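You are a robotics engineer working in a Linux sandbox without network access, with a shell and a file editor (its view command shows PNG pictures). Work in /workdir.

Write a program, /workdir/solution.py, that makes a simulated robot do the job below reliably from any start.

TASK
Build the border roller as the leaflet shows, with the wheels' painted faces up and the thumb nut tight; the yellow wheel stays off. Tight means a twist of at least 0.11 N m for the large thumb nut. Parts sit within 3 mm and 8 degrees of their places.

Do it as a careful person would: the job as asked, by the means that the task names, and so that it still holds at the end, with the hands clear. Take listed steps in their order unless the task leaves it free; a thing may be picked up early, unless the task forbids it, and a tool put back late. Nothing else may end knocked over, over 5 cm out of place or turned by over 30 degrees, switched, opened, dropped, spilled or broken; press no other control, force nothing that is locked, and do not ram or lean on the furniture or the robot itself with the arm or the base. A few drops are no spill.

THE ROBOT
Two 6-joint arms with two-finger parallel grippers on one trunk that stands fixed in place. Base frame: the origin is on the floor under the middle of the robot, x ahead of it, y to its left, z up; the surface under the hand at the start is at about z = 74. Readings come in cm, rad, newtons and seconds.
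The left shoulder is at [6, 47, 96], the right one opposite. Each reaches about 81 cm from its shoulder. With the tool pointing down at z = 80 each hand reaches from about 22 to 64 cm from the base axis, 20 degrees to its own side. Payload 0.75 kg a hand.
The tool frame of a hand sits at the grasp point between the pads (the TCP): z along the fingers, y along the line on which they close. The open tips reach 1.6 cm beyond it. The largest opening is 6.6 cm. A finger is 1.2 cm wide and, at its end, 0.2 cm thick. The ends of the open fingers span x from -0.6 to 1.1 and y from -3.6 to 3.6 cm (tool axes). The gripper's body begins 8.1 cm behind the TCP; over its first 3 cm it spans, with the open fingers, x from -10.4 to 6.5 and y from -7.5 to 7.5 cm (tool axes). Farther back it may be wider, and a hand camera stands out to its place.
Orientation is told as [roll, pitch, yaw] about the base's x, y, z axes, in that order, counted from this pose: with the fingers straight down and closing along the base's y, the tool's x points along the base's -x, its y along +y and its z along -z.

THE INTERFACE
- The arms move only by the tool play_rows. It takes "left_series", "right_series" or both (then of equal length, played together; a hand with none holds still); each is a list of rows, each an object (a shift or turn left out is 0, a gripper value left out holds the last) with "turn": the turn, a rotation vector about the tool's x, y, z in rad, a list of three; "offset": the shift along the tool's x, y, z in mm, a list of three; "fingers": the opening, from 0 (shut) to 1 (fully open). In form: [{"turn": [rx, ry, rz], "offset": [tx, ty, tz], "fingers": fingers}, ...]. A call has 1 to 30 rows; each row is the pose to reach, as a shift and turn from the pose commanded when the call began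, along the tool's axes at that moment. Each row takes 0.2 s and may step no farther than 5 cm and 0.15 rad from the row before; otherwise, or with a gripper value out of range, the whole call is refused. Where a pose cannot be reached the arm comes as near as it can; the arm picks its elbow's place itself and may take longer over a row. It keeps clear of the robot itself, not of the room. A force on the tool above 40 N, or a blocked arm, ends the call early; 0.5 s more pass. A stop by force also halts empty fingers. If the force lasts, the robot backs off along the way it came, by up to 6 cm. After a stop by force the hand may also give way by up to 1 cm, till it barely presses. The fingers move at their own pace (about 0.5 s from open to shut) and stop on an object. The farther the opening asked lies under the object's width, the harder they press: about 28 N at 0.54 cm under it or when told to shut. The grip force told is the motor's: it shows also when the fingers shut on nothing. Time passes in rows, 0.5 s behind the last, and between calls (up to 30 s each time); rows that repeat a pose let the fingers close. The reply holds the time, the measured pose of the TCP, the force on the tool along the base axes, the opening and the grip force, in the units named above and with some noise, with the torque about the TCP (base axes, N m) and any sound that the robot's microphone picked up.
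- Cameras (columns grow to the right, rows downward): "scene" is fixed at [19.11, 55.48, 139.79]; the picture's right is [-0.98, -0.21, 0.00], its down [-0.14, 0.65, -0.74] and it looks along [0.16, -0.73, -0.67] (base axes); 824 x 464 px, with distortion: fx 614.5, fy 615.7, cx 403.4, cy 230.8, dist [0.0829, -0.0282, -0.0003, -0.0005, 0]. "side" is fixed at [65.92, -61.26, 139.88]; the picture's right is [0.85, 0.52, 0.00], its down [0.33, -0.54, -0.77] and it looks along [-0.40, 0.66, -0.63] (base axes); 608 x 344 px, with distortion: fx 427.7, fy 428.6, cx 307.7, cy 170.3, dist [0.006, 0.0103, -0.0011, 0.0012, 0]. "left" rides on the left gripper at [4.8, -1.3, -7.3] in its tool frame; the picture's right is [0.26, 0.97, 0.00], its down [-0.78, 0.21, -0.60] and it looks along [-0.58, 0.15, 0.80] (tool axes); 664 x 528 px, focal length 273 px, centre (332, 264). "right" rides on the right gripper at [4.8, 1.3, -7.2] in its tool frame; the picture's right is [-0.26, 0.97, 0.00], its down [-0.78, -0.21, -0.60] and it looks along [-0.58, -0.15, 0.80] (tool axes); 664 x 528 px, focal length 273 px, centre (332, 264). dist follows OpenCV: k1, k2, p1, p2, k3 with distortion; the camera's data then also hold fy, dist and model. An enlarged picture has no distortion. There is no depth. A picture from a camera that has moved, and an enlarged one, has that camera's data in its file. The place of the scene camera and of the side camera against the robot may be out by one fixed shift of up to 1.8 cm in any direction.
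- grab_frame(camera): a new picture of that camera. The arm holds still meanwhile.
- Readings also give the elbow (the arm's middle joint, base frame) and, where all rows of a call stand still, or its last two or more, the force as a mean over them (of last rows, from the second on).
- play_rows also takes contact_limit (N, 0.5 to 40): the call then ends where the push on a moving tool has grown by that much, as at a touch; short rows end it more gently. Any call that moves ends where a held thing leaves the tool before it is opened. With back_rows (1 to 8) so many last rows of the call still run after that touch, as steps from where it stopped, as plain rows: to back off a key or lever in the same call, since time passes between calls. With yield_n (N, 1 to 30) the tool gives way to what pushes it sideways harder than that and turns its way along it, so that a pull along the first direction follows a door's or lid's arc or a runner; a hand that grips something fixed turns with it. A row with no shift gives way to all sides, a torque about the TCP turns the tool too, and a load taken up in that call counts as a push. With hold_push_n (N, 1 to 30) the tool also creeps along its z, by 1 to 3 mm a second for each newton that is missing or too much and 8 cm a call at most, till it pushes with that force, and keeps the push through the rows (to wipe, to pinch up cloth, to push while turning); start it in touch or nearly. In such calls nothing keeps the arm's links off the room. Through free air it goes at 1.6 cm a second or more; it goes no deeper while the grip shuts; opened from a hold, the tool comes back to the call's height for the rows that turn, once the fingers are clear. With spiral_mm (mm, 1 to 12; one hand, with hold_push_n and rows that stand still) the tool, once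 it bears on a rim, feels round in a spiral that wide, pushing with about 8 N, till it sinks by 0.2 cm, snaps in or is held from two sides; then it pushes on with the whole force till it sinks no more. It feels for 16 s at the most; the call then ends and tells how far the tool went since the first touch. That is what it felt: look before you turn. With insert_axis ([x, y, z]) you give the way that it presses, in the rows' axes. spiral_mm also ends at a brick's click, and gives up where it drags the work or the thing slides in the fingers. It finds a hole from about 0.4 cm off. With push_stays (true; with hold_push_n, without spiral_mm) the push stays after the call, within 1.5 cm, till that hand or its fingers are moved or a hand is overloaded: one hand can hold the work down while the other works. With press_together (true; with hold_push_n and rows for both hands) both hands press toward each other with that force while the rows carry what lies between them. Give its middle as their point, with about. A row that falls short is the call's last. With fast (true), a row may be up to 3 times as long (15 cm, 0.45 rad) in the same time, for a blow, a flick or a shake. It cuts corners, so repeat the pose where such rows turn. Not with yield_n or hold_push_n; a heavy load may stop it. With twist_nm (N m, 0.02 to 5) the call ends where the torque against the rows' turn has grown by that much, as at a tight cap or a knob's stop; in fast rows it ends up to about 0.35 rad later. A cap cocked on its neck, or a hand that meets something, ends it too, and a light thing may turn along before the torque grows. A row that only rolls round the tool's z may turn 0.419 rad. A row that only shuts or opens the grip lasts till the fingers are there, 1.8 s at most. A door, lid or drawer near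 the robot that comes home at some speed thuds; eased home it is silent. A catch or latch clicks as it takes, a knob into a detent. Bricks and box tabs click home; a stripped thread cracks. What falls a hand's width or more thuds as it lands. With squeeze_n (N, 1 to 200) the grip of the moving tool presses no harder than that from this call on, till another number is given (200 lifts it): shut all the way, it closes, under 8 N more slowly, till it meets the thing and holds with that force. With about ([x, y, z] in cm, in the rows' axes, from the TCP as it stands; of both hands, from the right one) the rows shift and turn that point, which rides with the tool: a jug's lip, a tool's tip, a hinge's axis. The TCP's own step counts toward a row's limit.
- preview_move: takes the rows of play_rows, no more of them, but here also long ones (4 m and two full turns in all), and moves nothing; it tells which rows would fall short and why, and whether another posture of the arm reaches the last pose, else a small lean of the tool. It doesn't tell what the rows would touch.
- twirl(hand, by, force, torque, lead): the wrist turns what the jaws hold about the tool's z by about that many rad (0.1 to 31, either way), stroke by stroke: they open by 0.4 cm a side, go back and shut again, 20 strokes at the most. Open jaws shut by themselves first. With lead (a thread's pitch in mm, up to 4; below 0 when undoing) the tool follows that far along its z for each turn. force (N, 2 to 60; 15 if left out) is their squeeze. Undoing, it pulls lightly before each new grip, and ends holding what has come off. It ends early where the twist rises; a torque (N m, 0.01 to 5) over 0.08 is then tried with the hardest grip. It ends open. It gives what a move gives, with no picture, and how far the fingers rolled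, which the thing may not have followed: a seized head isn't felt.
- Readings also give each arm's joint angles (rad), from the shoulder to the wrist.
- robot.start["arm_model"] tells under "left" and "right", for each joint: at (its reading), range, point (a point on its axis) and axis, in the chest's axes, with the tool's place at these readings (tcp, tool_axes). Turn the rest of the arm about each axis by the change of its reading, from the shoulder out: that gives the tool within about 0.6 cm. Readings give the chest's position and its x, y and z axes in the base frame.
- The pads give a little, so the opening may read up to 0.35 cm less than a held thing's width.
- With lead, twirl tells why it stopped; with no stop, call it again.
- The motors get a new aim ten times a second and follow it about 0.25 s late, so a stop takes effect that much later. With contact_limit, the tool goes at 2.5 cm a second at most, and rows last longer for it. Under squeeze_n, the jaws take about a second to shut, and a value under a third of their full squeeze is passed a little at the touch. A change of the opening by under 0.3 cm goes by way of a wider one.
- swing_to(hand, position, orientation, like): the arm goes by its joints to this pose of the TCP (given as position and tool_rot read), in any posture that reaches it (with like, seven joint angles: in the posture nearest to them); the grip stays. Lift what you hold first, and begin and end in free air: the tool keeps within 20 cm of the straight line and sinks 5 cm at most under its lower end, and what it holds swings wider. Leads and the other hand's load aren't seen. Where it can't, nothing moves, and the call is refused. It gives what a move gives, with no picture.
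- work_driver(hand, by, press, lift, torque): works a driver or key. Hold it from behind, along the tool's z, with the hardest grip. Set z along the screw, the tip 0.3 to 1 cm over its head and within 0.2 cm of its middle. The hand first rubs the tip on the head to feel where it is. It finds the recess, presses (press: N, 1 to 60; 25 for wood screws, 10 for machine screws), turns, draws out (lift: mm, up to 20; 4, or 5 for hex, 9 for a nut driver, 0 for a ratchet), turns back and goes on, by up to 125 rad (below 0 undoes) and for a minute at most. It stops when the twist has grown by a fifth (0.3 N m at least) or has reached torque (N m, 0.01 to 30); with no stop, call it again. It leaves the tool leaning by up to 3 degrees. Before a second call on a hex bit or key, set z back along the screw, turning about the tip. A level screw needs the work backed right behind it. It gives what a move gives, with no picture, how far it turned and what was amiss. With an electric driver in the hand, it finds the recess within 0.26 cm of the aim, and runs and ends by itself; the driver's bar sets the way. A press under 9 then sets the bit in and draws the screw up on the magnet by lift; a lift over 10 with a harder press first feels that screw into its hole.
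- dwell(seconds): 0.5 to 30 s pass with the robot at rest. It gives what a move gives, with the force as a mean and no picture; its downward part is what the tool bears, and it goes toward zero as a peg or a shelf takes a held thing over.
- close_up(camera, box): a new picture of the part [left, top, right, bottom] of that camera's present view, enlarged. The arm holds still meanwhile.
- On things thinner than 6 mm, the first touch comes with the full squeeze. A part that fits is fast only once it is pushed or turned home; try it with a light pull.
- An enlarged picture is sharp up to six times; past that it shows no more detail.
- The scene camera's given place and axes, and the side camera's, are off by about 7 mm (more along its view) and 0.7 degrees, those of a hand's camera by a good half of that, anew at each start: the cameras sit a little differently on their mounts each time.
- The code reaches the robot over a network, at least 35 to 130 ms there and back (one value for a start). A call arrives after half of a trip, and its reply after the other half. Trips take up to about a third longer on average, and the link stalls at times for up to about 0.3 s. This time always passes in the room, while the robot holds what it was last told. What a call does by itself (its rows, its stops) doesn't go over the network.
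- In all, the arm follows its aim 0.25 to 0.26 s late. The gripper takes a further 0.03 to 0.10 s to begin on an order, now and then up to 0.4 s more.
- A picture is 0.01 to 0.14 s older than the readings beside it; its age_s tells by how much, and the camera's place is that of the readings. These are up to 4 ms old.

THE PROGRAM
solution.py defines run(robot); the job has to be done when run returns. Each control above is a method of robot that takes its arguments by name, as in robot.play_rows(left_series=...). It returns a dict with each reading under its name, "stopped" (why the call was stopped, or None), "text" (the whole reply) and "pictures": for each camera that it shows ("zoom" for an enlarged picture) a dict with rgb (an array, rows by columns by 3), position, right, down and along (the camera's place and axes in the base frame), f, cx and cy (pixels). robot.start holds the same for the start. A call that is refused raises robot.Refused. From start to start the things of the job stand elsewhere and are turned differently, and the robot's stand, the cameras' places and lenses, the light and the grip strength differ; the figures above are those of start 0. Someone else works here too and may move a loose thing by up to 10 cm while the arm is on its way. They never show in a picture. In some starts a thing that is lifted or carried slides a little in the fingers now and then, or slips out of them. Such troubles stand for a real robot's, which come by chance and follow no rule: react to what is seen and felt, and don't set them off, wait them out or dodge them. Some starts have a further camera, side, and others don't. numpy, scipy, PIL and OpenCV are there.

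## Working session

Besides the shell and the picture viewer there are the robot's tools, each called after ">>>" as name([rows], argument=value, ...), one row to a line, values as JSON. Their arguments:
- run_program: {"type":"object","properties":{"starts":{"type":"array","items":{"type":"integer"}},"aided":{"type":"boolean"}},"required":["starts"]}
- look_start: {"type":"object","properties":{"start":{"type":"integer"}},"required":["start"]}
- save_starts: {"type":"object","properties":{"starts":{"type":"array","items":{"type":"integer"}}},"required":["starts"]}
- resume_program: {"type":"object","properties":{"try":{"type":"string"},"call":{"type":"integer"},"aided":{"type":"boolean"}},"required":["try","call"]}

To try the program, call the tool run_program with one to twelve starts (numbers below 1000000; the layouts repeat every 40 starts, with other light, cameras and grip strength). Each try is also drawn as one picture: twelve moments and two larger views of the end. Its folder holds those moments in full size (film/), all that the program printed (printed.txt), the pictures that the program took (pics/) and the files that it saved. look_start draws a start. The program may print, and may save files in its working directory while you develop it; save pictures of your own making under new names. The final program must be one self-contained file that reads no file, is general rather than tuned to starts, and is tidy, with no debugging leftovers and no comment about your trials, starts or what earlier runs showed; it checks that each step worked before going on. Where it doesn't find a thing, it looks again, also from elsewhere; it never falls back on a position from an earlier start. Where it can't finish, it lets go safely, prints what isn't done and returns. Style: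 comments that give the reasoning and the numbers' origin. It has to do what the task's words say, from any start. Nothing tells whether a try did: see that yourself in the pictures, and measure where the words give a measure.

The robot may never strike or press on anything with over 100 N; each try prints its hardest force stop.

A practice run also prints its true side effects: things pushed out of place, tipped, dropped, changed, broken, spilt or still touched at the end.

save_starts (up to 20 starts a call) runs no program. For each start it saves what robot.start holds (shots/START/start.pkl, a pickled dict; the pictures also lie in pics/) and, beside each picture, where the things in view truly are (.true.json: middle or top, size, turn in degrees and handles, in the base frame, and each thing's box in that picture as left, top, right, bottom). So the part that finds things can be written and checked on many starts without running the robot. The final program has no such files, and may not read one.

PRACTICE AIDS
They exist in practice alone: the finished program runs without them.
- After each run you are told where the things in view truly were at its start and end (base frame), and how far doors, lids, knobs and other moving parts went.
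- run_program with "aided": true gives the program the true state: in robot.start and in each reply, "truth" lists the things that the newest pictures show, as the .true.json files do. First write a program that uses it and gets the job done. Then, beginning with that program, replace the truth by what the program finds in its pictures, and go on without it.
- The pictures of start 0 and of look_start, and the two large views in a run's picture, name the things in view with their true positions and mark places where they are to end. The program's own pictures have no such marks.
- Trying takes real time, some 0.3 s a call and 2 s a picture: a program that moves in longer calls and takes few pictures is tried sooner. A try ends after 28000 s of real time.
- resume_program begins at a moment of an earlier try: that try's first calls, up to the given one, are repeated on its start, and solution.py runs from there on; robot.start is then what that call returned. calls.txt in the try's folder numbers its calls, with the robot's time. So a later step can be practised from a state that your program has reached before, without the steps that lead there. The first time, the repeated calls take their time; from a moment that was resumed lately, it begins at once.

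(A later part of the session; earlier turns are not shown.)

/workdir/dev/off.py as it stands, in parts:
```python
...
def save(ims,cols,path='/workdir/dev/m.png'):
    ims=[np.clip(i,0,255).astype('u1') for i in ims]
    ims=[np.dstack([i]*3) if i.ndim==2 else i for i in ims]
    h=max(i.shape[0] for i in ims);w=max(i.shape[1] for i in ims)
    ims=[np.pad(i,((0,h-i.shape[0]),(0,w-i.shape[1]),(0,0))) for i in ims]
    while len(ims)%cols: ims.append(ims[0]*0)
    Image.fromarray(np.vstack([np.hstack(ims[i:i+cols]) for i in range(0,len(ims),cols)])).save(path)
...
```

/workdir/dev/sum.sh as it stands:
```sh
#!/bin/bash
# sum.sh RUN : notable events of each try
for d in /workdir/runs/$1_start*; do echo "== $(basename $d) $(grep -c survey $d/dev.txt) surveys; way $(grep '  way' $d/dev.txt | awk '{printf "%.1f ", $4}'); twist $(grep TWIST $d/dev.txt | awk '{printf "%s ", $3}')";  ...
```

>>> run_program(starts=[165,187,196,185,171,181,169,191,193,198,195,164])

```text
start 165: the program ran to its end; ended at 636 s after 420 calls; force stops 0; side effects: none; picture: runs/037_start165/film.png
truly, at the start (base frame, cm): roller handle middle [45.4, 28.1, 79.1], turned 78.0 degrees; black spacer middle [32.6, -2.9, 74.4], turned -81.0 degrees; blue wave wheel middle [36.6, 23.9, 74.8], turned 73.0 degrees; black spacer middle [44.4, 13.8, 74.4], turned -39.0 degrees; green tree wheel middle [32.7, -15.0, 74.8], turned 56.0 degrees; black spacer middle [19.9, -3.7, 74.4], turned 137.0 degrees; red hill wheel middle [29.9, 12.7, 74.8], turned 133.0 degrees; large thumb nut middle [29.0, 3.3, 74.7], turned -81.0 degrees; yellow road wheel middle [45.7, -2.0, 74.8], turned -129.0 degrees; green globe segment middle [38.8, -25.3, 79.9], turned -90.0 degrees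; red globe segment middle [30.6, -25.3, 79.9], turned -90.0 degrees; purple globe segment middle [47.0, -25.3, 79.9], turned -90.0 degrees; drying board middle [34.7, -25.0, 74.9], turned -90.0 degrees; blue globe segment middle [22.4, -25.3, 79.9], turned -90.0 degrees; model hut middle [38.8, 52.8, 75.3], turned 180.0 degrees; lighthouse tower middle [40.8, 58.4, 76.2], turned -175.0 degrees
truly, at the end (base frame, cm): roller handle middle [36.2, 8.9, 79.1], turned 78.0 degrees; black spacer middle [34.6, 1.1, 81.0], turned -174.0 degrees; blue wave wheel middle [34.6, 1.1, 77.4], turned 126.0 degrees; black spacer middle [34.5, 1.1, 76.2], turned 42.0 degrees; green tree wheel middle [34.6, 1.1, 79.8], turned -105.0 degrees; red hill wheel middle [34.6, 1.1, 82.2], turned 43.0 degrees; large thumb nut middle [34.6, 1.1, 83.8], turned -38.0 degrees; red globe segment middle [30.6, -25.3, 79.9], turned -90.0 degrees; blue globe segment middle [22.4, -25.3, 79.9], turned -90.0 degrees; green globe segment middle [38.8, -25.3, 79.9], turned -90.0 degrees; globe pillar middle [38.2, -35.5, 84.0], turned -180.0 degrees; south cap middle [24.7, -38.0, 79.3], turned -90.0 degrees; drying board middle [34.7, -25.0, 74.9], turned -90.0 degrees; purple globe segment middle [47.0, -25.3, 79.9], turned -90.0 degrees; weighted globe foot middle [34.7, -50.0, 75.7], turned -90.0 degrees; model hut middle [38.8, 52.8, 75.3], turned 180.0 degrees
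The roller is built and its nut is tight.

start 187: the program ran to its end; ended at 650 s after 440 calls; force stops 0; side effects: none; picture: runs/037_start187/film.png
truly, at the start (base frame, cm): roller handle middle [34.4, 12.0, 79.1], turned 89.0 degrees; black spacer middle [48.0, 2.3, 74.4], turned -62.0 degrees; blue wave wheel middle [36.3, -9.2, 74.8], turned 105.0 degrees; black spacer middle [40.8, 3.8, 74.4], turned -116.0 degrees; green tree wheel middle [27.7, -17.2, 74.8], turned 149.0 degrees; black spacer middle [26.8, -10.3, 74.4], turned 71.0 degrees; red hill wheel middle [24.3, 13.3, 74.8], turned -45.0 degrees; large thumb nut middle [18.8, -9.9, 74.7], turned -130.0 degrees; yellow road wheel middle [45.7, -12.0, 74.8], turned -129.0 degrees; red globe segment middle [30.6, -35.3, 79.9], turned -90.0 degrees; green globe segment middle [38.8, -35.3, 79.9], turned -90.0 degrees; leaflet middle [64.2, -4.6, 87.3], turned -86.0 degrees; model hut middle [38.8, 42.8, 75.3], turned 180.0 degrees; blue globe segment middle [22.4, -35.3, 79.9], turned -90.0 degrees; purple globe segment middle [47.0, -35.3, 79.9], turned -90.0 degrees; drying board middle [34.7, -35.0, 74.9], turned -90.0 degrees
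truly, at the end (base frame, cm): roller handle middle [29.3, 9.9, 79.1], turned 43.0 degrees; black spacer middle [23.5, 4.4, 81.0], turned -160.0 degrees; blue wave wheel middle [23.5, 4.4, 77.4], turned -121.0 degrees; black spacer middle [23.5, 4.4, 76.2], turned 123.0 degrees; green tree wheel middle [23.5, 4.4, 79.8], turned 43.0 degrees; black spacer middle [23.5, 4.4, 78.6], turned 68.0 degrees; red hill wheel middle [23.5, 4.4, 82.2], turned -106.0 degrees; large thumb nut middle [23.5, 4.4, 83.8], turned 35.0 degrees; red globe segment middle [30.6, -35.3, 79.9], turned -90.0 degrees; blue globe segment middle [22.4, -35.3, 79.9], turned -90.0 degrees; green globe segment middle [38.8, -35.3, 79.9], turned -90.0 degrees; drying board middle [34.7, -35.0, 74.9], turned -90.0 degrees; purple globe segment middle [47.0, -35.3, 79.9], turned -90.0 degrees; globe pillar middle [38.2, -45.5, 84.0], turned -180.0 degrees; south cap middle [24.7, -48.0, 79.3], turned -90.0 degrees; model hut middle [38.8, 42.8, 75.3], turned 180.0 degrees
The roller is built and its nut is tight.

start 196: the program ran to its end; ended at 649 s after 431 calls; force stops 0; side effects: none; picture: runs/037_start196/film.png
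truly, at the start (base frame, cm): roller handle middle [31.1, -1.1, 79.1], turned -126.0 degrees; black spacer middle [19.7, -10.0, 74.4], turned -159.0 degrees; blue wave wheel middle [46.3, 2.3, 74.8], turned -11.0 degrees; black spacer middle [18.8, 15.1, 74.4], turned -141.0 degrees; green tree wheel middle [43.6, -16.5, 74.8], turned 20.0 degrees; black spacer middle [36.6, -18.2, 74.4], turned -44.0 degrees; red hill wheel middle [48.6, 15.8, 74.8], turned 159.0 degrees; large thumb nut middle [20.5, -21.5, 74.7], turned -48.0 degrees; red globe segment middle [30.6, -30.3, 79.9], turned -90.0 degrees; green globe segment middle [38.8, -30.3, 79.9], turned -90.0 degrees; blue globe segment middle [22.4, -30.3, 79.9], turned -90.0 degrees; yellow road wheel middle [45.7, -7.0, 74.8], turned -129.0 degrees; purple globe segment middle [47.0, -30.3, 79.9], turned -90.0 degrees; drying board middle [34.7, -30.0, 74.9], turned -90.0 degrees; globe pillar middle [38.2, -40.5, 84.0], turned 180.0 degrees; south cap middle [24.7, -43.0, 79.3], turned -90.0 degrees
truly, at the end (base frame, cm): roller handle middle [27.5, -5.6, 79.1], turned -81.0 degrees; black spacer middle [26.2, 2.3, 78.6], turned -175.0 degrees; blue wave wheel middle [26.2, 2.3, 77.4], turned -101.0 degrees; black spacer middle [26.3, 2.3, 81.0], turned -68.0 degrees; green tree wheel middle [26.2, 2.3, 79.8], turned -40.0 degrees; red hill wheel middle [26.2, 2.3, 82.2], turned -97.0 degrees; large thumb nut middle [26.3, 2.3, 83.8], turned 149.0 degrees; red globe segment middle [30.6, -30.3, 79.9], turned -90.0 degrees; blue globe segment middle [22.4, -30.3, 79.9], turned -90.0 degrees; green globe segment middle [38.8, -30.3, 79.9], turned -90.0 degrees; globe pillar middle [38.2, -40.5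, 84.0], turned 180.0 degrees; drying board middle [34.7, -30.0, 74.9], turned -90.0 degrees; south cap middle [24.7, -43.0, 79.3], turned -90.0 degrees; purple globe segment middle [47.0, -30.3, 79.9], turned -90.0 degrees; model hut middle [38.8, 47.8, 75.3], turned 180.0 degrees; lighthouse tower middle [40.8, 53.4, 76.2], turned -175.0 degrees
The roller is built and its nut is tight.

start 185: the program ran to its end; ended at 644 s after 433 calls; force stops 0; side effects: none; picture: runs/037_start185/film.png
truly, at the start (base frame, cm): roller handle middle [41.2, -1.4, 79.1], turned -165.0 degrees; black spacer middle [38.3, 8.3, 74.4], turned 23.0 degrees; blue wave wheel middle [58.1, 3.4, 74.8], turned -16.0 degrees; black spacer middle [52.0, 16.1, 74.4], turned 121.0 degrees; green tree wheel middle [58.6, 11.8, 74.8], turned 149.0 degrees; black spacer middle [38.8, -20.4, 74.4], turned -3.0 degrees; red hill wheel middle [36.6, 16.7, 74.8], turned -66.0 degrees; large thumb nut middle [48.8, 7.8, 74.7], turned 172.0 degrees; blue globe segment middle [32.4, -30.3, 79.9], turned -90.0 degrees; red globe segment middle [40.6, -30.3, 79.9], turned -90.0 degrees; green globe segment middle [48.8, -30.3, 79.9], turned -90.0 degrees; drying board middle [44.7, -30.0, 74.9], turned -90.0 degrees; yellow road wheel middle [55.7, -7.0, 74.8], turned -129.0 degrees; purple globe segment middle [57.0, -30.3, 79.9], turned -90.0 degrees; globe pillar middle [48.2, -40.5, 84.0], turned 180.0 degrees; south cap middle [34.7, -43.0, 79.3], turned -90.0 degrees
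truly, at the end (base frame, cm): roller handle middle [29.9, -7.9, 79.1], turned -90.0 degrees; black spacer middle [30.0, 0.0, 76.2], turned -21.0 degrees; blue wave wheel middle [29.9, 0.0, 77.4], turned -121.0 degrees; black spacer middle [29.9, 0.0, 78.6], turned 151.0 degrees; green tree wheel middle [30.0, 0.0, 79.8], turned 179.0 degrees; black spacer middle [29.9, 0.0, 81.0], turned -108.0 degrees; red hill wheel middle [29.9, 0.1, 82.2], turned -22.0 degrees; large thumb nut middle [29.9, 0.0, 83.8], turned -143.0 degrees; blue globe segment middle [32.4, -30.3, 79.9], turned -90.0 degrees; red globe segment middle [40.6, -30.3, 79.9], turned -90.0 degrees; south cap middle [34.7, -43.0, 79.3], turned -90.0 degrees; green globe segment middle [48.8, -30.3, 79.9], turned -90.0 degrees; drying board middle [44.7, -30.0, 74.9], turned -90.0 degrees; globe pillar middle [48.2, -40.5, 84.0], turned 180.0 degrees; purple globe segment middle [57.0, -30.3, 79.9], turned -90.0 degrees; model hut middle [48.8, 47.8, 75.3], turned 180.0 degrees
The roller is built and its nut is tight.

start 171: the program ran to its end; ended at 615 s after 422 calls; force stops 0; side effects: none; picture: runs/037_start171/film.png
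truly, at the start (base frame, cm): roller handle middle [45.4, 8.0, 79.1], turned -179.0 degrees; black spacer middle [45.6, 17.9, 74.4], turned 51.0 degrees; blue wave wheel middle [52.4, 26.6, 74.8], turned 4.0 degrees; black spacer middle [35.8, 14.4, 74.4], turned -63.0 degrees; green tree wheel middle [52.3, -3.2, 74.8], turned 176.0 degrees; black spacer middle [49.1, 13.5, 74.4], turned 149.0 degrees; red hill wheel middle [38.3, 30.8, 74.8], turned -6.0 degrees; large thumb nut middle [58.9, 10.8, 74.7], turned -38.0 degrees; blue globe segment middle [37.4, -20.3, 79.9], turned -90.0 degrees; red globe segment middle [45.6, -20.3, 79.9], turned -90.0 degrees; green globe segment middle [53.8, -20.3, 79.9], turned -90.0 degrees; drying board middle [49.7, -20.0, 74.9], turned -90.0 degrees; model hut middle [53.8, 57.8, 75.3], turned 180.0 degrees; south cap middle [39.7, -33.0, 79.3], turned -90.0 degrees; yellow road wheel middle [60.7, 3.0, 74.8], turned -129.0 degrees
truly, at the end (base frame, cm): roller handle middle [36.6, 7.0, 79.1], turned 67.0 degrees; black spacer middle [33.5, -0.2, 76.2], turned 113.0 degrees; blue wave wheel middle [33.5, -0.3, 77.4], turned 62.0 degrees; black spacer middle [33.5, -0.3, 81.0], turned -17.0 degrees; green tree wheel middle [33.5, -0.3, 79.8], turned 118.0 degrees; black spacer middle [33.5, -0.2, 78.6], turned -146.0 degrees; red hill wheel middle [33.5, -0.3, 82.2], turned 30.0 degrees; large thumb nut middle [33.5, -0.3, 83.8], turned 4.0 degrees; blue globe segment middle [37.4, -20.3, 79.9], turned -90.0 degrees; south cap middle [39.7, -33.0, 79.3], turned -90.0 degrees; red globe segment middle [45.6, -20.3, 79.9], turned -90.0 degrees; globe pillar middle [53.2, -30.5, 84.0], turned -180.0 degrees; green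 globe segment middle [53.8, -20.3, 79.9], turned -90.0 degrees; drying board middle [49.7, -20.0, 74.9], turned -90.0 degrees; weighted globe foot middle [49.7, -45.0, 75.7], turned -90.0 degrees
The roller is built and its nut is tight.

start 181: the program ran to its end; ended at 711 s after 473 calls; force stops 0; side effects: none; picture: runs/037_start181/film.png
truly, at the start (base frame, cm): roller handle middle [38.0, 2.3, 79.1], turned -170.0 degrees; black spacer middle [50.7, -16.8, 74.4], turned -17.0 degrees; blue wave wheel middle [53.9, 24.6, 74.8], turned 102.0 degrees; black spacer middle [41.6, -5.2, 74.4], turned -47.0 degrees; green tree wheel middle [57.7, 7.5, 74.8], turned 172.0 degrees; black spacer middle [40.8, -9.2, 74.4], turned 89.0 degrees; red hill wheel middle [32.8, 13.4, 74.8], turned -6.0 degrees; large thumb nut middle [40.4, 19.0, 74.7], turned -129.0 degrees; blue globe segment middle [32.4, -25.3, 79.9], turned -90.0 degrees; red globe segment middle [40.6, -25.3, 79.9], turned -90.0 degrees; green globe segment middle [48.8, -25.3, 79.9], turned -90.0 degrees; yellow road wheel middle [55.7, -2.0, 74.8], turned -129.0 degrees; drying board middle [44.7, -25.0, 74.9], turned -90.0 degrees
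truly, at the end (base frame, cm): roller handle middle [34.3, 5.2, 79.1], turned 43.0 degrees; black spacer middle [28.5, -0.2, 81.0], turned -126.0 degrees; blue wave wheel middle [28.5, -0.2, 77.4], turned 134.0 degrees; black spacer middle [28.4, -0.2, 78.6], turned -121.0 degrees; green tree wheel middle [28.4, -0.2, 79.8], turned -159.0 degrees; red hill wheel middle [28.4, -0.3, 82.2], turned 21.0 degrees; large thumb nut middle [28.5, -0.2, 83.8], turned -84.0 degrees; blue globe segment middle [32.4, -25.3, 79.9], turned -90.0 degrees; red globe segment middle [40.6, -25.3, 79.9], turned -90.0 degrees; south cap middle [34.7, -38.0, 79.3], turned -90.0 degrees; green globe segment middle [48.8, -25.3, 79.9], turned -90.0 degrees; globe pillar middle [48.2, -35.5, 84.0], turned -180.0 degrees; drying board middle [44.7, -25.0, 74.9], turned -90.0 degrees; purple globe segment middle [57.0, -25.3, 79.9], turned -90.0 degrees; weighted globe foot middle [44.7, -50.0, 75.7], turned -90.0 degrees
The roller is built and its nut is tight.

start 169: the program ran to its end; ended at 637 s after 429 calls; force stops 0; side effects: none; picture: runs/037_start169/film.png
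truly, at the start (base frame, cm): roller handle middle [49.2, 12.1, 79.1], turned 178.0 degrees; black spacer middle [35.4, 14.7, 74.4], turned 26.0 degrees; blue wave wheel middle [45.5, 20.2, 74.8], turned 68.0 degrees; black spacer middle [36.2, 35.5, 74.4], turned 174.0 degrees; green tree wheel middle [53.6, -11.2, 74.8], turned 166.0 degrees; black spacer middle [61.8, 19.6, 74.4], turned 36.0 degrees; red hill wheel middle [59.6, 27.5, 74.8], turned -44.0 degrees; large thumb nut middle [34.9, 21.9, 74.7], turned -29.0 degrees; blue globe segment middle [37.4, -20.3, 79.9], turned -90.0 degrees; red globe segment middle [45.6, -20.3, 79.9], turned -90.0 degrees; green globe segment middle [53.8, -20.3, 79.9], turned -90.0 degrees; drying board middle [49.7, -20.0, 74.9], turned -90.0 degrees; south cap middle [39.7, -33.0, 79.3], turned -90.0 degrees; globe pillar middle [53.2, -30.5, 84.0], turned -180.0 degrees; purple globe segment middle [62.0, -20.3, 79.9], turned -90.0 degrees; yellow road wheel middle [60.7, 3.0, 74.8], turned -129.0 degrees
truly, at the end (base frame, cm): roller handle middle [38.0, 6.3, 79.1], turned 53.0 degrees; black spacer middle [33.3, -0.1, 78.6], turned 50.0 degrees; blue wave wheel middle [33.3, -0.1, 77.4], turned 171.0 degrees; black spacer middle [33.3, -0.1, 76.2], turned -144.0 degrees; green tree wheel middle [33.3, -0.1, 79.8], turned -31.0 degrees; black spacer middle [33.3, -0.1, 81.0], turned 81.0 degrees; red hill wheel middle [33.3, 0.0, 82.2], turned 2.0 degrees; large thumb nut middle [33.3, -0.1, 83.8], turned 36.0 degrees; blue globe segment middle [37.4, -20.3, 79.9], turned -90.0 degrees; south cap middle [39.7, -33.0, 79.3], turned -90.0 degrees; red globe segment middle [45.6, -20.3, 79.9], turned -90.0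 degrees; globe pillar middle [53.2, -30.5, 84.0], turned -180.0 degrees; green globe segment middle [53.8, -20.3, 79.9], turned -90.0 degrees; drying board middle [49.7, -20.0, 74.9], turned -90.0 degrees; weighted globe foot middle [49.7, -45.0, 75.7], turned -90.0 degrees
The roller is built and its nut is tight.

start 191: the program ran to its end; ended at 744 s after 476 calls; force stops 0; side effects: none; picture: runs/037_start191/film.png
truly, at the start (base frame, cm): roller handle middle [33.3, -10.1, 79.1], turned -101.0 degrees; black spacer middle [24.9, 6.3, 74.4], turned -46.0 degrees; blue wave wheel middle [25.0, 16.9, 74.8], turned -131.0 degrees; black spacer middle [20.9, -1.6, 74.4], turned 3.0 degrees; green tree wheel middle [47.4, 13.6, 74.8], turned 15.0 degrees; black spacer middle [48.0, -17.8, 74.4], turned 86.0 degrees; red hill wheel middle [36.2, 24.7, 74.8], turned 6.0 degrees; large thumb nut middle [49.9, 4.1, 74.7], turned 125.0 degrees; yellow road wheel middle [45.7, -7.0, 74.8], turned -129.0 degrees; red globe segment middle [30.6, -30.3, 79.9], turned -90.0 degrees; green globe segment middle [38.8, -30.3, 79.9], turned -90.0 degrees; blue globe segment middle [22.4, -30.3, 79.9], turned -90.0 degrees; purple globe segment middle [47.0, -30.3, 79.9], turned -90.0 degrees; drying board middle [34.7, -30.0, 74.9], turned -90.0 degrees; leaflet middle [66.2, 0.9, 87.3], turned -89.0 degrees; model hut middle [38.8, 47.8, 75.3], turned 180.0 degrees
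truly, at the end (base frame, cm): roller handle middle [33.1, -7.8, 79.1], turned -99.0 degrees; black spacer middle [34.3, 0.1, 81.0], turned -63.0 degrees; blue wave wheel middle [34.3, 0.1, 77.4], turned -85.0 degrees; black spacer middle [34.3, 0.1, 78.6], turned -53.0 degrees; green tree wheel middle [34.3, 0.1, 79.8], turned 77.0 degrees; red hill wheel middle [34.3, 0.1, 82.2], turned 51.0 degrees; large thumb nut middle [34.4, 0.1, 83.8], turned -174.0 degrees; red globe segment middle [30.6, -30.3, 79.9], turned -90.0 degrees; blue globe segment middle [22.4, -30.3, 79.9], turned -90.0 degrees; green globe segment middle [38.8, -30.3, 79.9], turned -90.0 degrees; globe pillar middle [38.2, -40.5, 84.0], turned 180.0 degrees; drying board middle [34.7, -30.0, 74.9], turned -90.0 degrees; south cap middle [24.7, -43.0, 79.3], turned -90.0 degrees; purple globe segment middle [47.0, -30.3, 79.9], turned -90.0 degrees; model hut middle [38.8, 47.8, 75.3], turned 180.0 degrees; weighted globe foot middle [34.7, -55.0, 75.7], turned -90.0 degrees
Looking again: the spacer part is not where or as it was.
The roller is built and its nut is tight.

start 193: the program ran to its end; ended at 705 s after 476 calls; force stops 0; side effects: none; picture: runs/037_start193/film.png
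truly, at the start (base frame, cm): roller handle middle [42.7, 0.7, 79.1], turned -91.0 degrees; black spacer middle [51.3, -17.1, 74.4], turned 41.0 degrees; blue wave wheel middle [56.6, 19.9, 74.8], turned -91.0 degrees; black spacer middle [62.6, -8.4, 74.4], turned 41.0 degrees; green tree wheel middle [43.0, -20.5, 74.8], turned 169.0 degrees; black spacer middle [37.4, -8.8, 74.4], turned -107.0 degrees; red hill wheel middle [46.4, 18.2, 74.8], turned -17.0 degrees; large thumb nut middle [34.7, -2.6, 74.7], turned -99.0 degrees; blue globe segment middle [32.4, -30.3, 79.9], turned -90.0 degrees; red globe segment middle [40.6, -30.3, 79.9], turned -90.0 degrees; green globe segment middle [48.8, -30.3, 79.9], turned -90.0 degrees; drying board middle [44.7, -30.0, 74.9], turned -90.0 degrees; yellow road wheel middle [55.7, -7.0, 74.8], turned -129.0 degrees; purple globe segment middle [57.0, -30.3, 79.9], turned -90.0 degrees; globe pillar middle [48.2, -40.5, 84.0], turned 180.0 degrees; south cap middle [34.7, -43.0, 79.3], turned -90.0 degrees
truly, at the end (base frame, cm): roller handle middle [29.7, -6.1, 79.1], turned -93.0 degrees; black spacer middle [30.0, 1.9, 78.6], turned 27.0 degrees; blue wave wheel middle [30.0, 1.9, 77.4], turned -78.0 degrees; black spacer middle [30.0, 1.9, 81.0], turned -9.0 degrees; green tree wheel middle [30.0, 1.9, 79.8], turned 33.0 degrees; black spacer middle [30.0, 1.9, 76.2], turned -170.0 degrees; red hill wheel middle [30.1, 1.9, 82.2], turned -17.0 degrees; large thumb nut middle [30.0, 1.9, 83.8], turned 96.0 degrees; blue globe segment middle [32.4, -30.3, 79.9], turned -90.0 degrees; red globe segment middle [40.6, -30.3, 79.9], turned -90.0 degrees; south cap middle [34.7, -43.0, 79.3], turned -90.0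 degrees; green globe segment middle [48.8, -30.3, 79.9], turned -90.0 degrees; drying board middle [44.7, -30.0, 74.9], turned -90.0 degrees; globe pillar middle [48.2, -40.5, 84.0], turned 180.0 degrees; purple globe segment middle [57.0, -30.3, 79.9], turned -90.0 degrees; model hut middle [48.8, 47.8, 75.3], turned 180.0 degrees
Looking again: the spacer part is not where or as it was.
The roller is built and its nut is tight.

start 198: the program ran to its end; ended at 702 s after 475 calls; force stops 0; side effects: none; picture: runs/037_start198/film.png
truly, at the start (base frame, cm): roller handle middle [41.2, 10.0, 79.1], turned -90.0 degrees; black spacer middle [33.7, -13.3, 74.4], turned 64.0 degrees; blue wave wheel middle [37.3, -5.2, 74.8], turned 124.0 degrees; black spacer middle [29.2, -18.5, 74.4], turned 64.0 degrees; green tree wheel middle [41.2, -20.0, 74.8], turned 125.0 degrees; black spacer middle [47.0, 7.3, 74.4], turned -162.0 degrees; red hill wheel middle [32.6, 15.6, 74.8], turned 162.0 degrees; large thumb nut middle [29.3, 3.9, 74.7], turned 65.0 degrees; red globe segment middle [35.6, -30.3, 79.9], turned -90.0 degrees; blue globe segment middle [27.4, -30.3, 79.9], turned -90.0 degrees; green globe segment middle [43.8, -30.3, 79.9], turned -90.0 degrees; yellow road wheel middle [50.7, -7.0, 74.8], turned -129.0 degrees; drying board middle [39.7, -30.0, 74.9], turned -90.0 degrees; purple globe segment middle [52.0, -30.3, 79.9], turned -90.0 degrees; globe pillar middle [43.2, -40.5, 84.0], turned 180.0 degrees; south cap middle [29.7, -43.0, 79.3], turned -90.0 degrees
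truly, at the end (base frame, cm): roller handle middle [25.8, -5.2, 79.1], turned -75.0 degrees; black spacer middle [23.7, 2.5, 76.2], turned 20.0 degrees; blue wave wheel middle [23.7, 2.5, 77.4], turned -116.0 degrees; black spacer middle [23.7, 2.5, 78.6], turned -11.0 degrees; green tree wheel middle [23.7, 2.5, 79.8], turned 34.0 degrees; black spacer middle [23.7, 2.5, 81.0], turned -139.0 degrees; red hill wheel middle [23.7, 2.5, 82.2], turned 175.0 degrees; large thumb nut middle [23.7, 2.5, 83.8], turned 168.0 degrees; blue globe segment middle [27.4, -30.3, 79.9], turned -90.0 degrees; red globe segment middle [35.6, -30.3, 79.9], turned -90.0 degrees; green globe segment middle [43.8, -30.3, 79.9], turned -90.0 degrees; south cap middle [29.7, -43.0, 79.3], turned -90.0 degrees; drying board middle [39.7, -30.0, 74.9], turned -90.0 degrees; globe pillar middle [43.2, -40.5, 84.0], turned 180.0 degrees; purple globe segment middle [52.0, -30.3, 79.9], turned -90.0 degrees; model hut middle [43.8, 47.8, 75.3], turned 180.0 degrees
Looking again: the spacer part is not where or as it was.
The roller is built and its nut is tight.

start 195: the program ran to its end; ended at 895 s after 595 calls; force stops 0; side effects: none; picture: runs/037_start195/film.png
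truly, at the start (base frame, cm): roller handle middle [58.8, 3.8, 79.1], turned 80.0 degrees; black spacer middle [37.0, -23.9, 74.4], turned -72.0 degrees; blue wave wheel middle [33.0, 3.6, 74.8], turned -156.0 degrees; black spacer middle [36.4, -13.9, 74.4], turned 64.0 degrees; green tree wheel middle [52.6, -28.1, 74.8], turned 166.0 degrees; black spacer middle [42.5, -26.2, 74.4], turned 64.0 degrees; red hill wheel middle [50.0, 1.4, 74.8], turned 146.0 degrees; large thumb nut middle [37.9, -30.8, 74.7], turned -105.0 degrees; blue globe segment middle [32.4, -40.3, 79.9], turned -90.0 degrees; red globe segment middle [40.6, -40.3, 79.9], turned -90.0 degrees; green globe segment middle [48.8, -40.3, 79.9], turned -90.0 degrees; model hut middle [48.8, 37.8, 75.3], turned 180.0 degrees; drying board middle [44.7, -40.0, 74.9], turned -90.0 degrees; yellow road wheel middle [55.7, -17.0, 74.8], turned -129.0 degrees; purple globe segment middle [57.0, -40.3, 79.9], turned -90.0 degrees; lighthouse tower middle [50.8, 43.4, 76.2], turned -175.0 degrees
truly, at the end (base frame, cm): roller handle middle [43.5, -8.0, 79.1], turned 124.0 degrees; black spacer middle [47.9, -14.6, 76.2], turned 165.0 degrees; blue wave wheel middle [47.9, -14.6, 77.4], turned 113.0 degrees; black spacer middle [47.9, -14.6, 81.0], turned -144.0 degrees; green tree wheel middle [47.9, -14.6, 79.8], turned 135.0 degrees; black spacer middle [47.9, -14.6, 78.6], turned 48.0 degrees; red hill wheel middle [47.9, -14.6, 82.2], turned 42.0 degrees; large thumb nut middle [47.9, -14.6, 83.8], turned 36.0 degrees; blue globe segment middle [32.4, -40.4, 79.9], turned -90.0 degrees; red globe segment middle [40.6, -40.4, 79.9], turned -90.0 degrees; green globe segment middle [48.8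, -40.4, 79.9], turned -90.0 degrees; drying board middle [44.7, -40.1, 74.9], turned -90.0 degrees; south cap middle [34.7, -53.0, 79.3], turned -90.0 degrees; model hut middle [48.8, 37.8, 75.3], turned 180.0 degrees; long sand layer middle [44.0, 47.4, 74.5], turned -90.0 degrees; globe pillar middle [48.2, -50.5, 84.0], turned 180.0 degrees
Looking again: the right arm did not arrive (stopped in row 7 (right hand): the held thing left the tool; the commanded pose is now the measured one).
Looking again: the fingers did not close on the part.
The roller is built and its nut is tight.

start 164: the program ran to its end; ended at 717 s after 483 calls; force stops 0; side effects: none; picture: runs/037_start164/film.png
truly, at the start (base frame, cm): roller handle middle [40.5, -11.7, 79.1], turned -167.0 degrees; black spacer middle [33.1, 15.0, 74.4], turned -75.0 degrees; blue wave wheel middle [46.2, 11.4, 74.8], turned -49.0 degrees; black spacer middle [35.7, 4.6, 74.4], turned 93.0 degrees; green tree wheel middle [35.7, -27.4, 74.8], turned 41.0 degrees; black spacer middle [49.3, -21.2, 74.4], turned -173.0 degrees; red hill wheel middle [39.4, -0.7, 74.8], turned 0.0 degrees; large thumb nut middle [34.6, -19.2, 74.7], turned 150.0 degrees; red globe segment middle [40.6, -40.3, 79.9], turned -90.0 degrees; blue globe segment middle [32.4, -40.3, 79.9], turned -90.0 degrees; green globe segment middle [48.8, -40.3, 79.9], turned -90.0 degrees; drying board middle [44.7, -40.0, 74.9], turned -90.0 degrees; purple globe segment middle [57.0, -40.3, 79.9], turned -90.0 degrees; globe pillar middle [48.2, -50.5, 84.0], turned 180.0 degrees; yellow road wheel middle [55.7, -17.0, 74.8], turned -129.0 degrees; south cap middle [34.7, -53.0, 79.3], turned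 -90.0 degrees
truly, at the end (base frame, cm): roller handle middle [30.0, -8.5, 79.1], turned -90.0 degrees; black spacer middle [30.0, -0.5, 78.6], turned -43.0 degrees; blue wave wheel middle [30.0, -0.5, 77.4], turned -2.0 degrees; black spacer middle [30.0, -0.5, 81.0], turned 156.0 degrees; green tree wheel middle [30.0, -0.5, 79.8], turned 45.0 degrees; black spacer middle [30.1, -0.5, 76.2], turned 158.0 degrees; red hill wheel middle [30.0, -0.5, 82.2], turned -120.0 degrees; large thumb nut middle [30.0, -0.5, 83.8], turned 115.0 degrees; blue globe segment middle [32.4, -40.3, 79.9], turned -90.0 degrees; red globe segment middle [40.6, -40.3, 79.9], turned -90.0 degrees; green globe segment middle [48.8, -40.3, 79.9], turned -90.0 degrees; drying board middle [44.7, -40.0, 74.9], turned -90.0 degrees; south cap middle [34.7, -53.0, 79.3], turned -90.0 degrees; model hut middle [48.8, 37.8, 75.3], turned 180.0 degrees; long sand layer middle [44.0, 47.4, 74.5], turned -90.0 degrees; globe pillar middle [48.2, -50.5, 84.0], turned 180.0 degrees
Looking again: the spacer part is not where or as it was.
The roller is built and its nut is tight.
```

```bash
cd /workdir; dev/sum.sh 037 200 12; echo; grep -h "collar" runs/037*/dev.txt | awk '{print $NF}' | sort -n | tail -5 | tr '\n' ' '; echo; cut -c1-220 runs/037_start195/dev.txt | grep -v "roll t=\|down \[\|depth\|errors" | head -120
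```

```text
== 037_start164 3 surveys; way 0.3 ; twist 0.27 
[56] SHIFT to [30.  0.] 75.0 cost 36
[318] SETBACK the spacer part is not where or as it was
== 037_start165 2 surveys; way 0.5 ; twist 0.28 
[58] SHIFT to [34.  2.] 0.0 cost 81
== 037_start169 2 surveys; way -3.7 ; twist 0.3 
[57] SHIFT to [34.  0.] -120.0 cost 93
== 037_start171 2 surveys; way 2.2 ; twist 0.24 
[57] SHIFT to [34.  0.] -120.0 cost 69
== 037_start181 3 surveys; way 2.0 ; twist 0.35 
[57] SHIFT to [30.  4.] 90.0 cost 73
[152] SHIFT to [30.  0.] 120.0 cost 48
== 037_start185 2 surveys; way -0.0 ; twist 0.3 
[58] SHIFT to [30.  0.] 75.0 cost 55
== 037_start187 2 surveys; way -2.0 ; twist 0.29 
[55] SHIFT to [24.  4.] -45.0 cost 49
== 037_start191 3 surveys; way 1.8 ; twist 0.33 
[58] SHIFT to [34.  0.] 0.0 cost 63
[262] SETBACK the spacer part is not where or as it was
== 037_start193 3 surveys; way -1.1 ; twist 0.35 
[55] SHIFT to [30.  2.] 0.0 cost 46
[307] SHIFT to [ 44. -10.] -15.0 cost 32
[318] SETBACK the spacer part is not where or as it was
== 037_start195 4 surveys; way 1.5 ; twist 0.26 
[55] SHIFT to [ 48. -14.] 45.0 cost 90
[343] SHIFT to [34. -8.] -15.0 cost 20
[425] STOPPED stopped in row 7 (right hand): the held thing left the tool; the commanded pose is now the measured one [ 37.99 -29.84  89.28] 0.0 [-1.4, -0.9, -0.3] []
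[425] SETBACK the right arm did not arrive (stopped in row 7 (right hand): the held thing left the tool; the commanded pose is now the measured one)
[509] SHIFT to [ 46. -28.] -75.0 cost 22
[525] SETBACK the fingers did not close on the part
== 037_start196 2 surveys; way -2.0 ; twist 0.35 
[55] SHIFT to [26.  2.] 45.0 cost 105
[402] SHIFT to [36. -8.] -120.0 cost 69
== 037_start198 3 surveys; way -0.5 ; twist 0.33 
[55] SHIFT to [24.  2.] 15.0 cost 30
[309] SETBACK the spacer part is not where or as it was

0.54 0.66 0.68 0.68 0.87 
[55] survey [('blue', [33.0, 4.0]), ('green', [52.7, -27.6]), ('red', [50.0, 1.9]), ('yellow', [55.8, -16.5]), ('spacer', [37.1, -23.5]), ('spacer', [36.5, -13.4]), ('spacer', [42.6, -25.7]), ('nut', [38.1, -30.4]), ('ha
[55] SHIFT to [ 48. -14.] 45.0 cost 90
[55] PICK handle [58.  -3.2] right 15.0 40.0
[76]   work [-5.87 -2.73] 0.56
[77]   work [-0.05 -0.14] 0.56
[82]   closing [ 0.26  0.92 -0.55]
[83]   grip 0.69
[89]     lower 3.5 [ 0.52 -1.92  1.18]
[90]     lower 2.6 [ 1.45 -0.46 -1.62]
[91]     lower 1.7 [1.77 0.64 3.52]
[92]     lower 0.8 [-0.71 -2.16  0.53]
[93]     lower -0.1 [1.92 0.36 1.56]
[149] survey [('blue', [33.0, 4.0]), ('green', [52.8, -27.5]), ('red', [50.0, 1.9]), ('yellow', [55.8, -16.5]), ('spacer', [42.6, -25.7]), ('spacer', [37.1, -23.5]), ('spacer', [36.5, -13.4]), ('nut', [38.1, -30.3]), ('h
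[149] THREAD cost 1 -45.0
[149] PICK spacer [ 37.13 -23.45] right 75.0 0.0
[163]   find spacer [-0.05  0.19] 0.65 spacer False
[165]   find spacer [0.51 0.17] 0.69 spacer False
[170]   closing [-1.03 -0.74 -1.25]
[172]   grip 1.83
[174]   in hand [ 0.42  0.82 -1.21] [ 0.8  -1.07  0.02] 0.85 at [0.27 0.02 0.74] w 1.83
[180]   work [ 0.11 -3.41] 0.71
[180]   tip [-0.09  0.04] 0.77
[181]   in hand [-0.13 -0.02  0.18] [-0.29  0.72 -0.01] 0.89 at [0.26 0.02 0.76] w 1.83
[184]   aimed [-0.02 -1.21 -4.14]
[186]   in hand [ 0.19  0.1  -0.48] [-0.52 -1.73  0.03] 0.7 at [0.27 0.03 0.71] w 1.83
[186]     sunk 7.9
[196]   on? spacer [ 0.46 -1.23  4.23] 0.81 spacer
[196] THREAD cost 3 -30.0
[196] PICK blue [33.    4.02] right 60.0 10.0
[203]   find blue [0.02 0.43] 0.91 blue False
[205]   find blue [ 0.04 -0.19] 0.91 blue False
[210]   closing [-0.34 -0.55 -1.46]
[211]   grip 5.08
[214]   in hand [-0.96 -0.24 -0.06] [ 0.09 -0.23 -0.01] 0.89 at [0.07 0.01 0.23] w 5.08
[220]   work [ 0.32 -0.66] 0.7
[220]   tip [ 0.26 -0.06] 0.8
[221]   in hand [0.01 0.01 0.04] [ 0.01  0.04 -0.  ] 0.89 at [0.07 0.01 0.23] w 5.06
[224]   aimed [1.3  0.6  0.99]
[227]   in hand [ 0.02 -0.02  0.01] [ 0.01 -0.07 -0.  ] 0.89 at [0.07 0.01 0.23] w 5.06
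[227]     sunk 9.9
[236]   on? blue [-2.44 -1.27 -0.38] 0.86 blue
[236] THREAD cost 1 -30.0
[236] PICK spacer [ 42.63 -25.67] right -15.0 0.0
[239]   find spacer [0.68 0.07] 0.66 spacer False
[241]   find spacer [ 0.19 -0.39] 0.65 spacer False
[244]   closing [-0.98  0.08 -0.25]
[245]   grip 1.85
[247]   in hand [-0.03  0.   -0.32] [0.39 0.36 0.  ] 0.89 at [0.21 0.02 0.85] w 1.85
[251]   work [-2.32 -1.32] 0.89
[251]   tip [0.32 0.05] 0.81
[252]   in hand [-0.1  -0.03  0.13] [ 0.24 -0.14  0.  ] 0.85 at [0.2  0.02 0.86] w 1.85
[256]   aimed [1.2  0.75 2.18]
[258]   in hand [-0.04 -0.03 -0.05] [-1.07 -0.34  0.  ] 0.68 at [0.19 0.01 0.86] w 1.85
[258]     sunk 9.8
[268]   on? spacer [0.65 0.55 2.58] 0.87 spacer
[268] THREAD cost 1 -30.0
[268] PICK green [ 52.76 -27.55] right -0.0 -0.0
[270]   find green [0.84 0.04] 0.89 green False
[272]   find green [ 0.26 -0.25] 0.88 green False
[276]   closing [-0.99 -0.69 -0.2 ]
[278]   grip 4.93
[280]   in hand [ 0.15 -1.04  2.4 ] [-3.85  0.3   0.09] 0.88 at [0.08 0.01 0.45] w 4.93
[283]   work [0.85 1.28] 0.86
[283]   tip [-0.03 -0.42] 0.8
[285]   in hand [-0.01  0.01 -0.  ] [ 0.22  0.12 -0.01] 0.89 at [0.08 0.01 0.45] w 4.93
[288]   aimed [0.45 0.58 0.89]
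[290]   in hand [ 0.   -0.01  0.  ] [-0.   -0.06  0.  ] 0.89 at [0.08 0.01 0.45] w 4.93
[290]     sunk 9.9
[300]   on? green [ 0.34  0.15 -0.22] 0.85 green
[300] THREAD cost 3 -30.0
[300] PICK spacer [ 36.48 -13.43] right -180.0 0.0
[308]   find spacer [-0.43 -0.64] 0.6 spacer False
[310]   find spacer [0.15 0.28] 0.72 spacer False
[315]   closing [0.63 1.72 1.29]
[316]   grip 1.78
[318]   in hand [ 0.03 -1.26 -0.42] [0.07 1.57 0.01] 0.82 at [0.2  0.02 1.02] w 1.78
[327]   work [0.28 0.38] 0.87
[327]   tip [-0.31 -0.15] 0.76
[329]   in hand [0.29 0.02 2.77] [ 0.73 -1.3  -0.  ] 0.81 at [0.23 0.03 1.29] w 1.77
[332]   aimed [ 0.68 -0.98 -0.02]
[334]   in hand [-0.17 -0.09  0.48] [0.04 0.4  0.  ] 0.68 at [0.22 0.02 1.34] w 1.77
[334]     sunk 9.7
[343]   on? spacer [-0.1  -0.6   1.46] 0.88 spacer
[343] SHIFT to [34. -8.] -15.0 cost 20
[343] PICK red [50.03  1.9 ] left -45.0 25.0
[353]   find red [-0.36  0.92] 0.9 red False
[356]   find red [ 0.34 -0.22] 0.89 red False
[359]   closing [ 0.84  1.17 -0.61]
[361]   grip 4.97
[366]     lower 3.5 [-2.38  3.55 -4.99]
[368]     lower 2.6 [ 1.48 -0.1   0.13]
[368]     lower 1.7 [-1.29  0.73 -0.97]
[369]     lower 0.8 [-0.94 -0.15  0.65]
[370]     lower -0.1 [ 0.95 -1.28  1.57]
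[374] THREAD cost 1 -30.0
[374] PICK red [34.09 -8.13] right 60.0 0.0
[380]   find red [1.62 0.17] 0.9 red False
[382]   find red [-0.1  -0.16] 0.89 red False
[385]   closing [ 0.26  0.33 -0.95]
[387]   grip 4.96
[389]   in hand [-0.26  0.15 -0.21] [ 0.09 -0.16 -0.  ] 0.89 at [0.36 0.02 0.16] w 4.96
[394]   work [-0.67 -0.64] 0.74
[394]   tip [0.47 0.4 ] 0.81
[395]   in hand [-0.04  0.01  0.04] [ 0.05  0.19 -0.  ] 0.88 at [0.36 0.02 0.17] w 4.96
[399]   aimed [-0.63 -0.88 -1.17]
[401]   in hand [ 0.01 -0.01 -0.03] [-0.05 -0.17  0.  ] 0.9 at [0.36 0.02 0.16] w 4.96
[401]     sunk 10.4
[410]   on? red [-0.07  0.7  -0.13] 0.87 red
[410] THREAD cost 4 -45.0
[410] PICK nut [ 38.08 -30.33] right 90.0 -10.0
[415]   find nut [-0.26  0.34] 0.81 nut collar 0.08
[417]   find nut [ 0.07 -0.32] 0.64 nut collar 0.08
[421]   closing [ 1.54 -0.29 -0.53]
[422]   grip 2.2
[425] STOPPED stopped in row 7 (right hand): the held thing left the tool; the commanded pose is now the measured one [ 37.99 -29.84  89.28] 0.0 [-1.4, -0.9, -0.3] []
[425] SETBACK the right arm did not arrive (stopped in row 7 (right hand): the held thing left the tool; the commanded pose is now the measured one)
[485] survey [('yellow', [55.8, -16.4]), ('nut', [38.4, -34.7]), ('handle', [47.8, -13.6])] 123.0 0.92575175 0.27 [64.6, -37.0, 17.6, 25.4]
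[509]   find nut [0.29 1.05] 0.45 nut collar 0.68
[509]   find nut [0.24 0.89] 0.4 nut collar 0.68
[509]   blob 0.47 [ 0.06 -0.3 ] [2.51 2.55] 0
```

```bash
cd /workdir; sed -n '/^\[485\] survey/,$p' runs/037_start195/dev.txt | cut -c1-220 | grep -v "roll t=\|down \[\|depth\|errors" | head -60; grep -n "close_up" runs/037_start195/calls.txt | awk '$2>500 && $2<680' | head -20; grep -c collar runs/037*/dev.txt;  grep "collar" runs/037*/dev.txt | awk '$NF>0.25' | cut -c1-120
```

```text
[485] survey [('yellow', [55.8, -16.4]), ('nut', [38.4, -34.7]), ('handle', [47.8, -13.6])] 123.0 0.92575175 0.27 [64.6, -37.0, 17.6, 25.4]
[509]   find nut [0.29 1.05] 0.45 nut collar 0.68
[509]   find nut [0.24 0.89] 0.4 nut collar 0.68
[509]   blob 0.47 [ 0.06 -0.3 ] [2.51 2.55] 0
[509]   examined nut [ 38.43 -34.71] -> (array([ 38.49, -35.01]), 'askew', np.float64(180.0))
[509]   leads []
[509] SHIFT to [ 46. -28.] -75.0 cost 22
[509] PICK nut [ 38.49 -35.01] right 90.0 -20.0
[524]   closing [1.12 0.16 0.23]
[525]   grip 0.03
[525] SETBACK the fingers did not close on the part
[581] survey [('yellow', [55.8, -16.5]), ('nut', [43.6, -28.9]), ('handle', [47.8, -13.8])] 123.0 0.9264917 0.29 [64.6, -37.3, 17.6, 25.4]
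[605]   find nut [ 0.62 -0.22] 0.9 nut collar 0.54
[605]   find nut [ 0.6  -0.28] 0.9 nut collar 0.54
[605]   examined nut [ 43.6  -28.88] -> (array([ 43.66, -28.91]), 'flipped', np.float64(0.0))
[605]   leads []
[605] TIP to [ 32.   -10.     1.35] 105.0 [-0.78  0.   -0.63] cost 5
[605] PICK nut [ 43.66 -28.91] right -0.0 -39.0
[610]   find nut [ 0.27 -0.17] 0.91 nut collar 0.66
[612]   find nut [-0.03  0.05] 0.88 nut collar 0.87
[615]   closing [-0.58 -1.11 -0.14]
[616]   grip 2.35
[628]   tipped [ 0.26 -0.18 -0.47]
[635]   find nut [1.97 1.09] 0.28 nut collar 0.30
[635]   find nut [3.18 1.2 ] 0.3 nut collar 0.26
[635]   blob 0.47 [-0.06  0.03] [2.55 1.48] 15
[635]   examined nut [ 32. -10.] -> (array([31.94, -9.97]), 'on edge', np.float64(105.0))
[635] TIP to [ 40.   -16.     1.09] 90.0 [-0.78  0.   -0.63] cost 3
[635] PICK nut [31.94 -9.97] right 105.0 -39.0
[645]   closing [ 0.32  0.93 -0.86]
[646]   grip 2.24
[657]   tipped [1.02 1.57 2.59]
[665]   find nut [1.32 3.97] 0.91 nut collar 0.01
[665]   examined nut [ 40. -16.] -> (array([ 40.13, -15.6 ]), 'upright', np.float64(0.0))
[665] THREAD cost 9 -30.0
[665] PICK nut [ 40.13 -15.6 ] right 30.0 10.0
[667]   find nut [-0.32 -0.11] 0.69 nut collar 0.02
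[669]   find nut [ 0.42 -0.22] 0.7 nut collar 0.05
[672]   closing [1.02 0.13 0.37]
[673]   grip 2.36
[675]   in hand [-0.02 -0.63 -0.3 ] [-0.81  0.16  0.15] 0.84 at [0.37 0.03 0.53] w 2.36
[680]   work [2.93 0.12] 0.85
[680]   tip [0.38 0.28] 0.88
[681]   in hand [ 0.13  0.05 -0.32] [-0.53  0.64  0.11] 0.88 at [0.38 0.04 0.5 ] w 2.36
[684]   aimed [-0.66  0.7  -0.58]
[687]   in hand [-0.53 -0.17  1.3 ] [ 0.49 -0.6  -0.1 ] 0.86 at [0.33 0.02 0.63] w 2.23
[687]     sunk 6.4
[692]   on? nut [1.58 0.25 1.98] 0.9 nut
[692] SCREW right [3504.09    0.53]
[692] HOLD left 28.0
[699]   way ................................#######################.......................... 1.5
[705]   closing [ 0.3   0.56 -0.41]
[706]   grip 2.73
[713]   nut [ 1.56 -0.62  5.98] 0.73
[718]   nut [-0.23 -0.2   6.17] 0.87
[720]    moved [0.13 0.78 1.14]
[722]   grip 2.32
[730]   nut [ 0.86 -0.2   4.92] 0.88
[735]    moved [1.07 0.76 0.56]
[738]   grip 2.38
354:354 509.0 s close_up
403:403 605.0 s close_up
405:405 609.6 s close_up
407:407 611.7 s close_up
421:421 635.4 s close_up
438:438 664.8 s close_up
440:440 667.0 s close_up
442:442 668.8 s close_up
449:449 675.3 s close_up
452:452 679.6 s close_up
runs/037_start164/dev.txt:2
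runs/037_start165/dev.txt:2
runs/037_start169/dev.txt:2
runs/037_start171/dev.txt:2
runs/037_start181/dev.txt:2
runs/037_start185/dev.txt:2
runs/037_start187/dev.txt:2
runs/037_start191/dev.txt:2
runs/037_start193/dev.txt:2
runs/037_start195/dev.txt:13
runs/037_start196/dev.txt:4
runs/037_start198/dev.txt:2
runs/037_start195/dev.txt:[509]   find nut [0.29 1.05] 0.45 nut collar 0.68
runs/037_start195/dev.txt:[509]   find nut [0.24 0.89] 0.4 nut collar 0.68
runs/037_start195/dev.txt:[605]   find nut [ 0.62 -0.22] 0.9 nut collar 0.54
runs/037_start195/dev.txt:[605]   find nut [ 0.6  -0.28] 0.9 nut collar 0.54
runs/037_start195/dev.txt:[610]   find nut [ 0.27 -0.17] 0.91 nut collar 0.66
runs/037_start195/dev.txt:[612]   find nut [-0.03  0.05] 0.88 nut collar 0.87
runs/037_start195/dev.txt:[635]   find nut [1.97 1.09] 0.28 nut collar 0.30
runs/037_start195/dev.txt:[635]   find nut [3.18 1.2 ] 0.3 nut collar 0.26
```

```bash
cd /workdir; python3 -c "
from PIL import Image
import glob
ps=['runs/037_start195/pics/%d_zoom.png'%n for n in (354,403,421,438)]
m=Image.new('RGB',(1600,400))
for i,p in enumerate(ps): m.paste(Image.open(p).resize((400,400)),(400*i,0))
m.save('dev/m.png')"
```

```text
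Traceback (most recent call last):
  File "<string>", line 6, in <module>
    for i,p in enumerate(ps): m.paste(Image.open(p).resize((400,400)),(400*i,0))
                                      ~~~~~~~~~~^^^
FileNotFoundError: [Errno 2] No such file or directory: 'runs/037_start195/pics/354_zoom.png'
```

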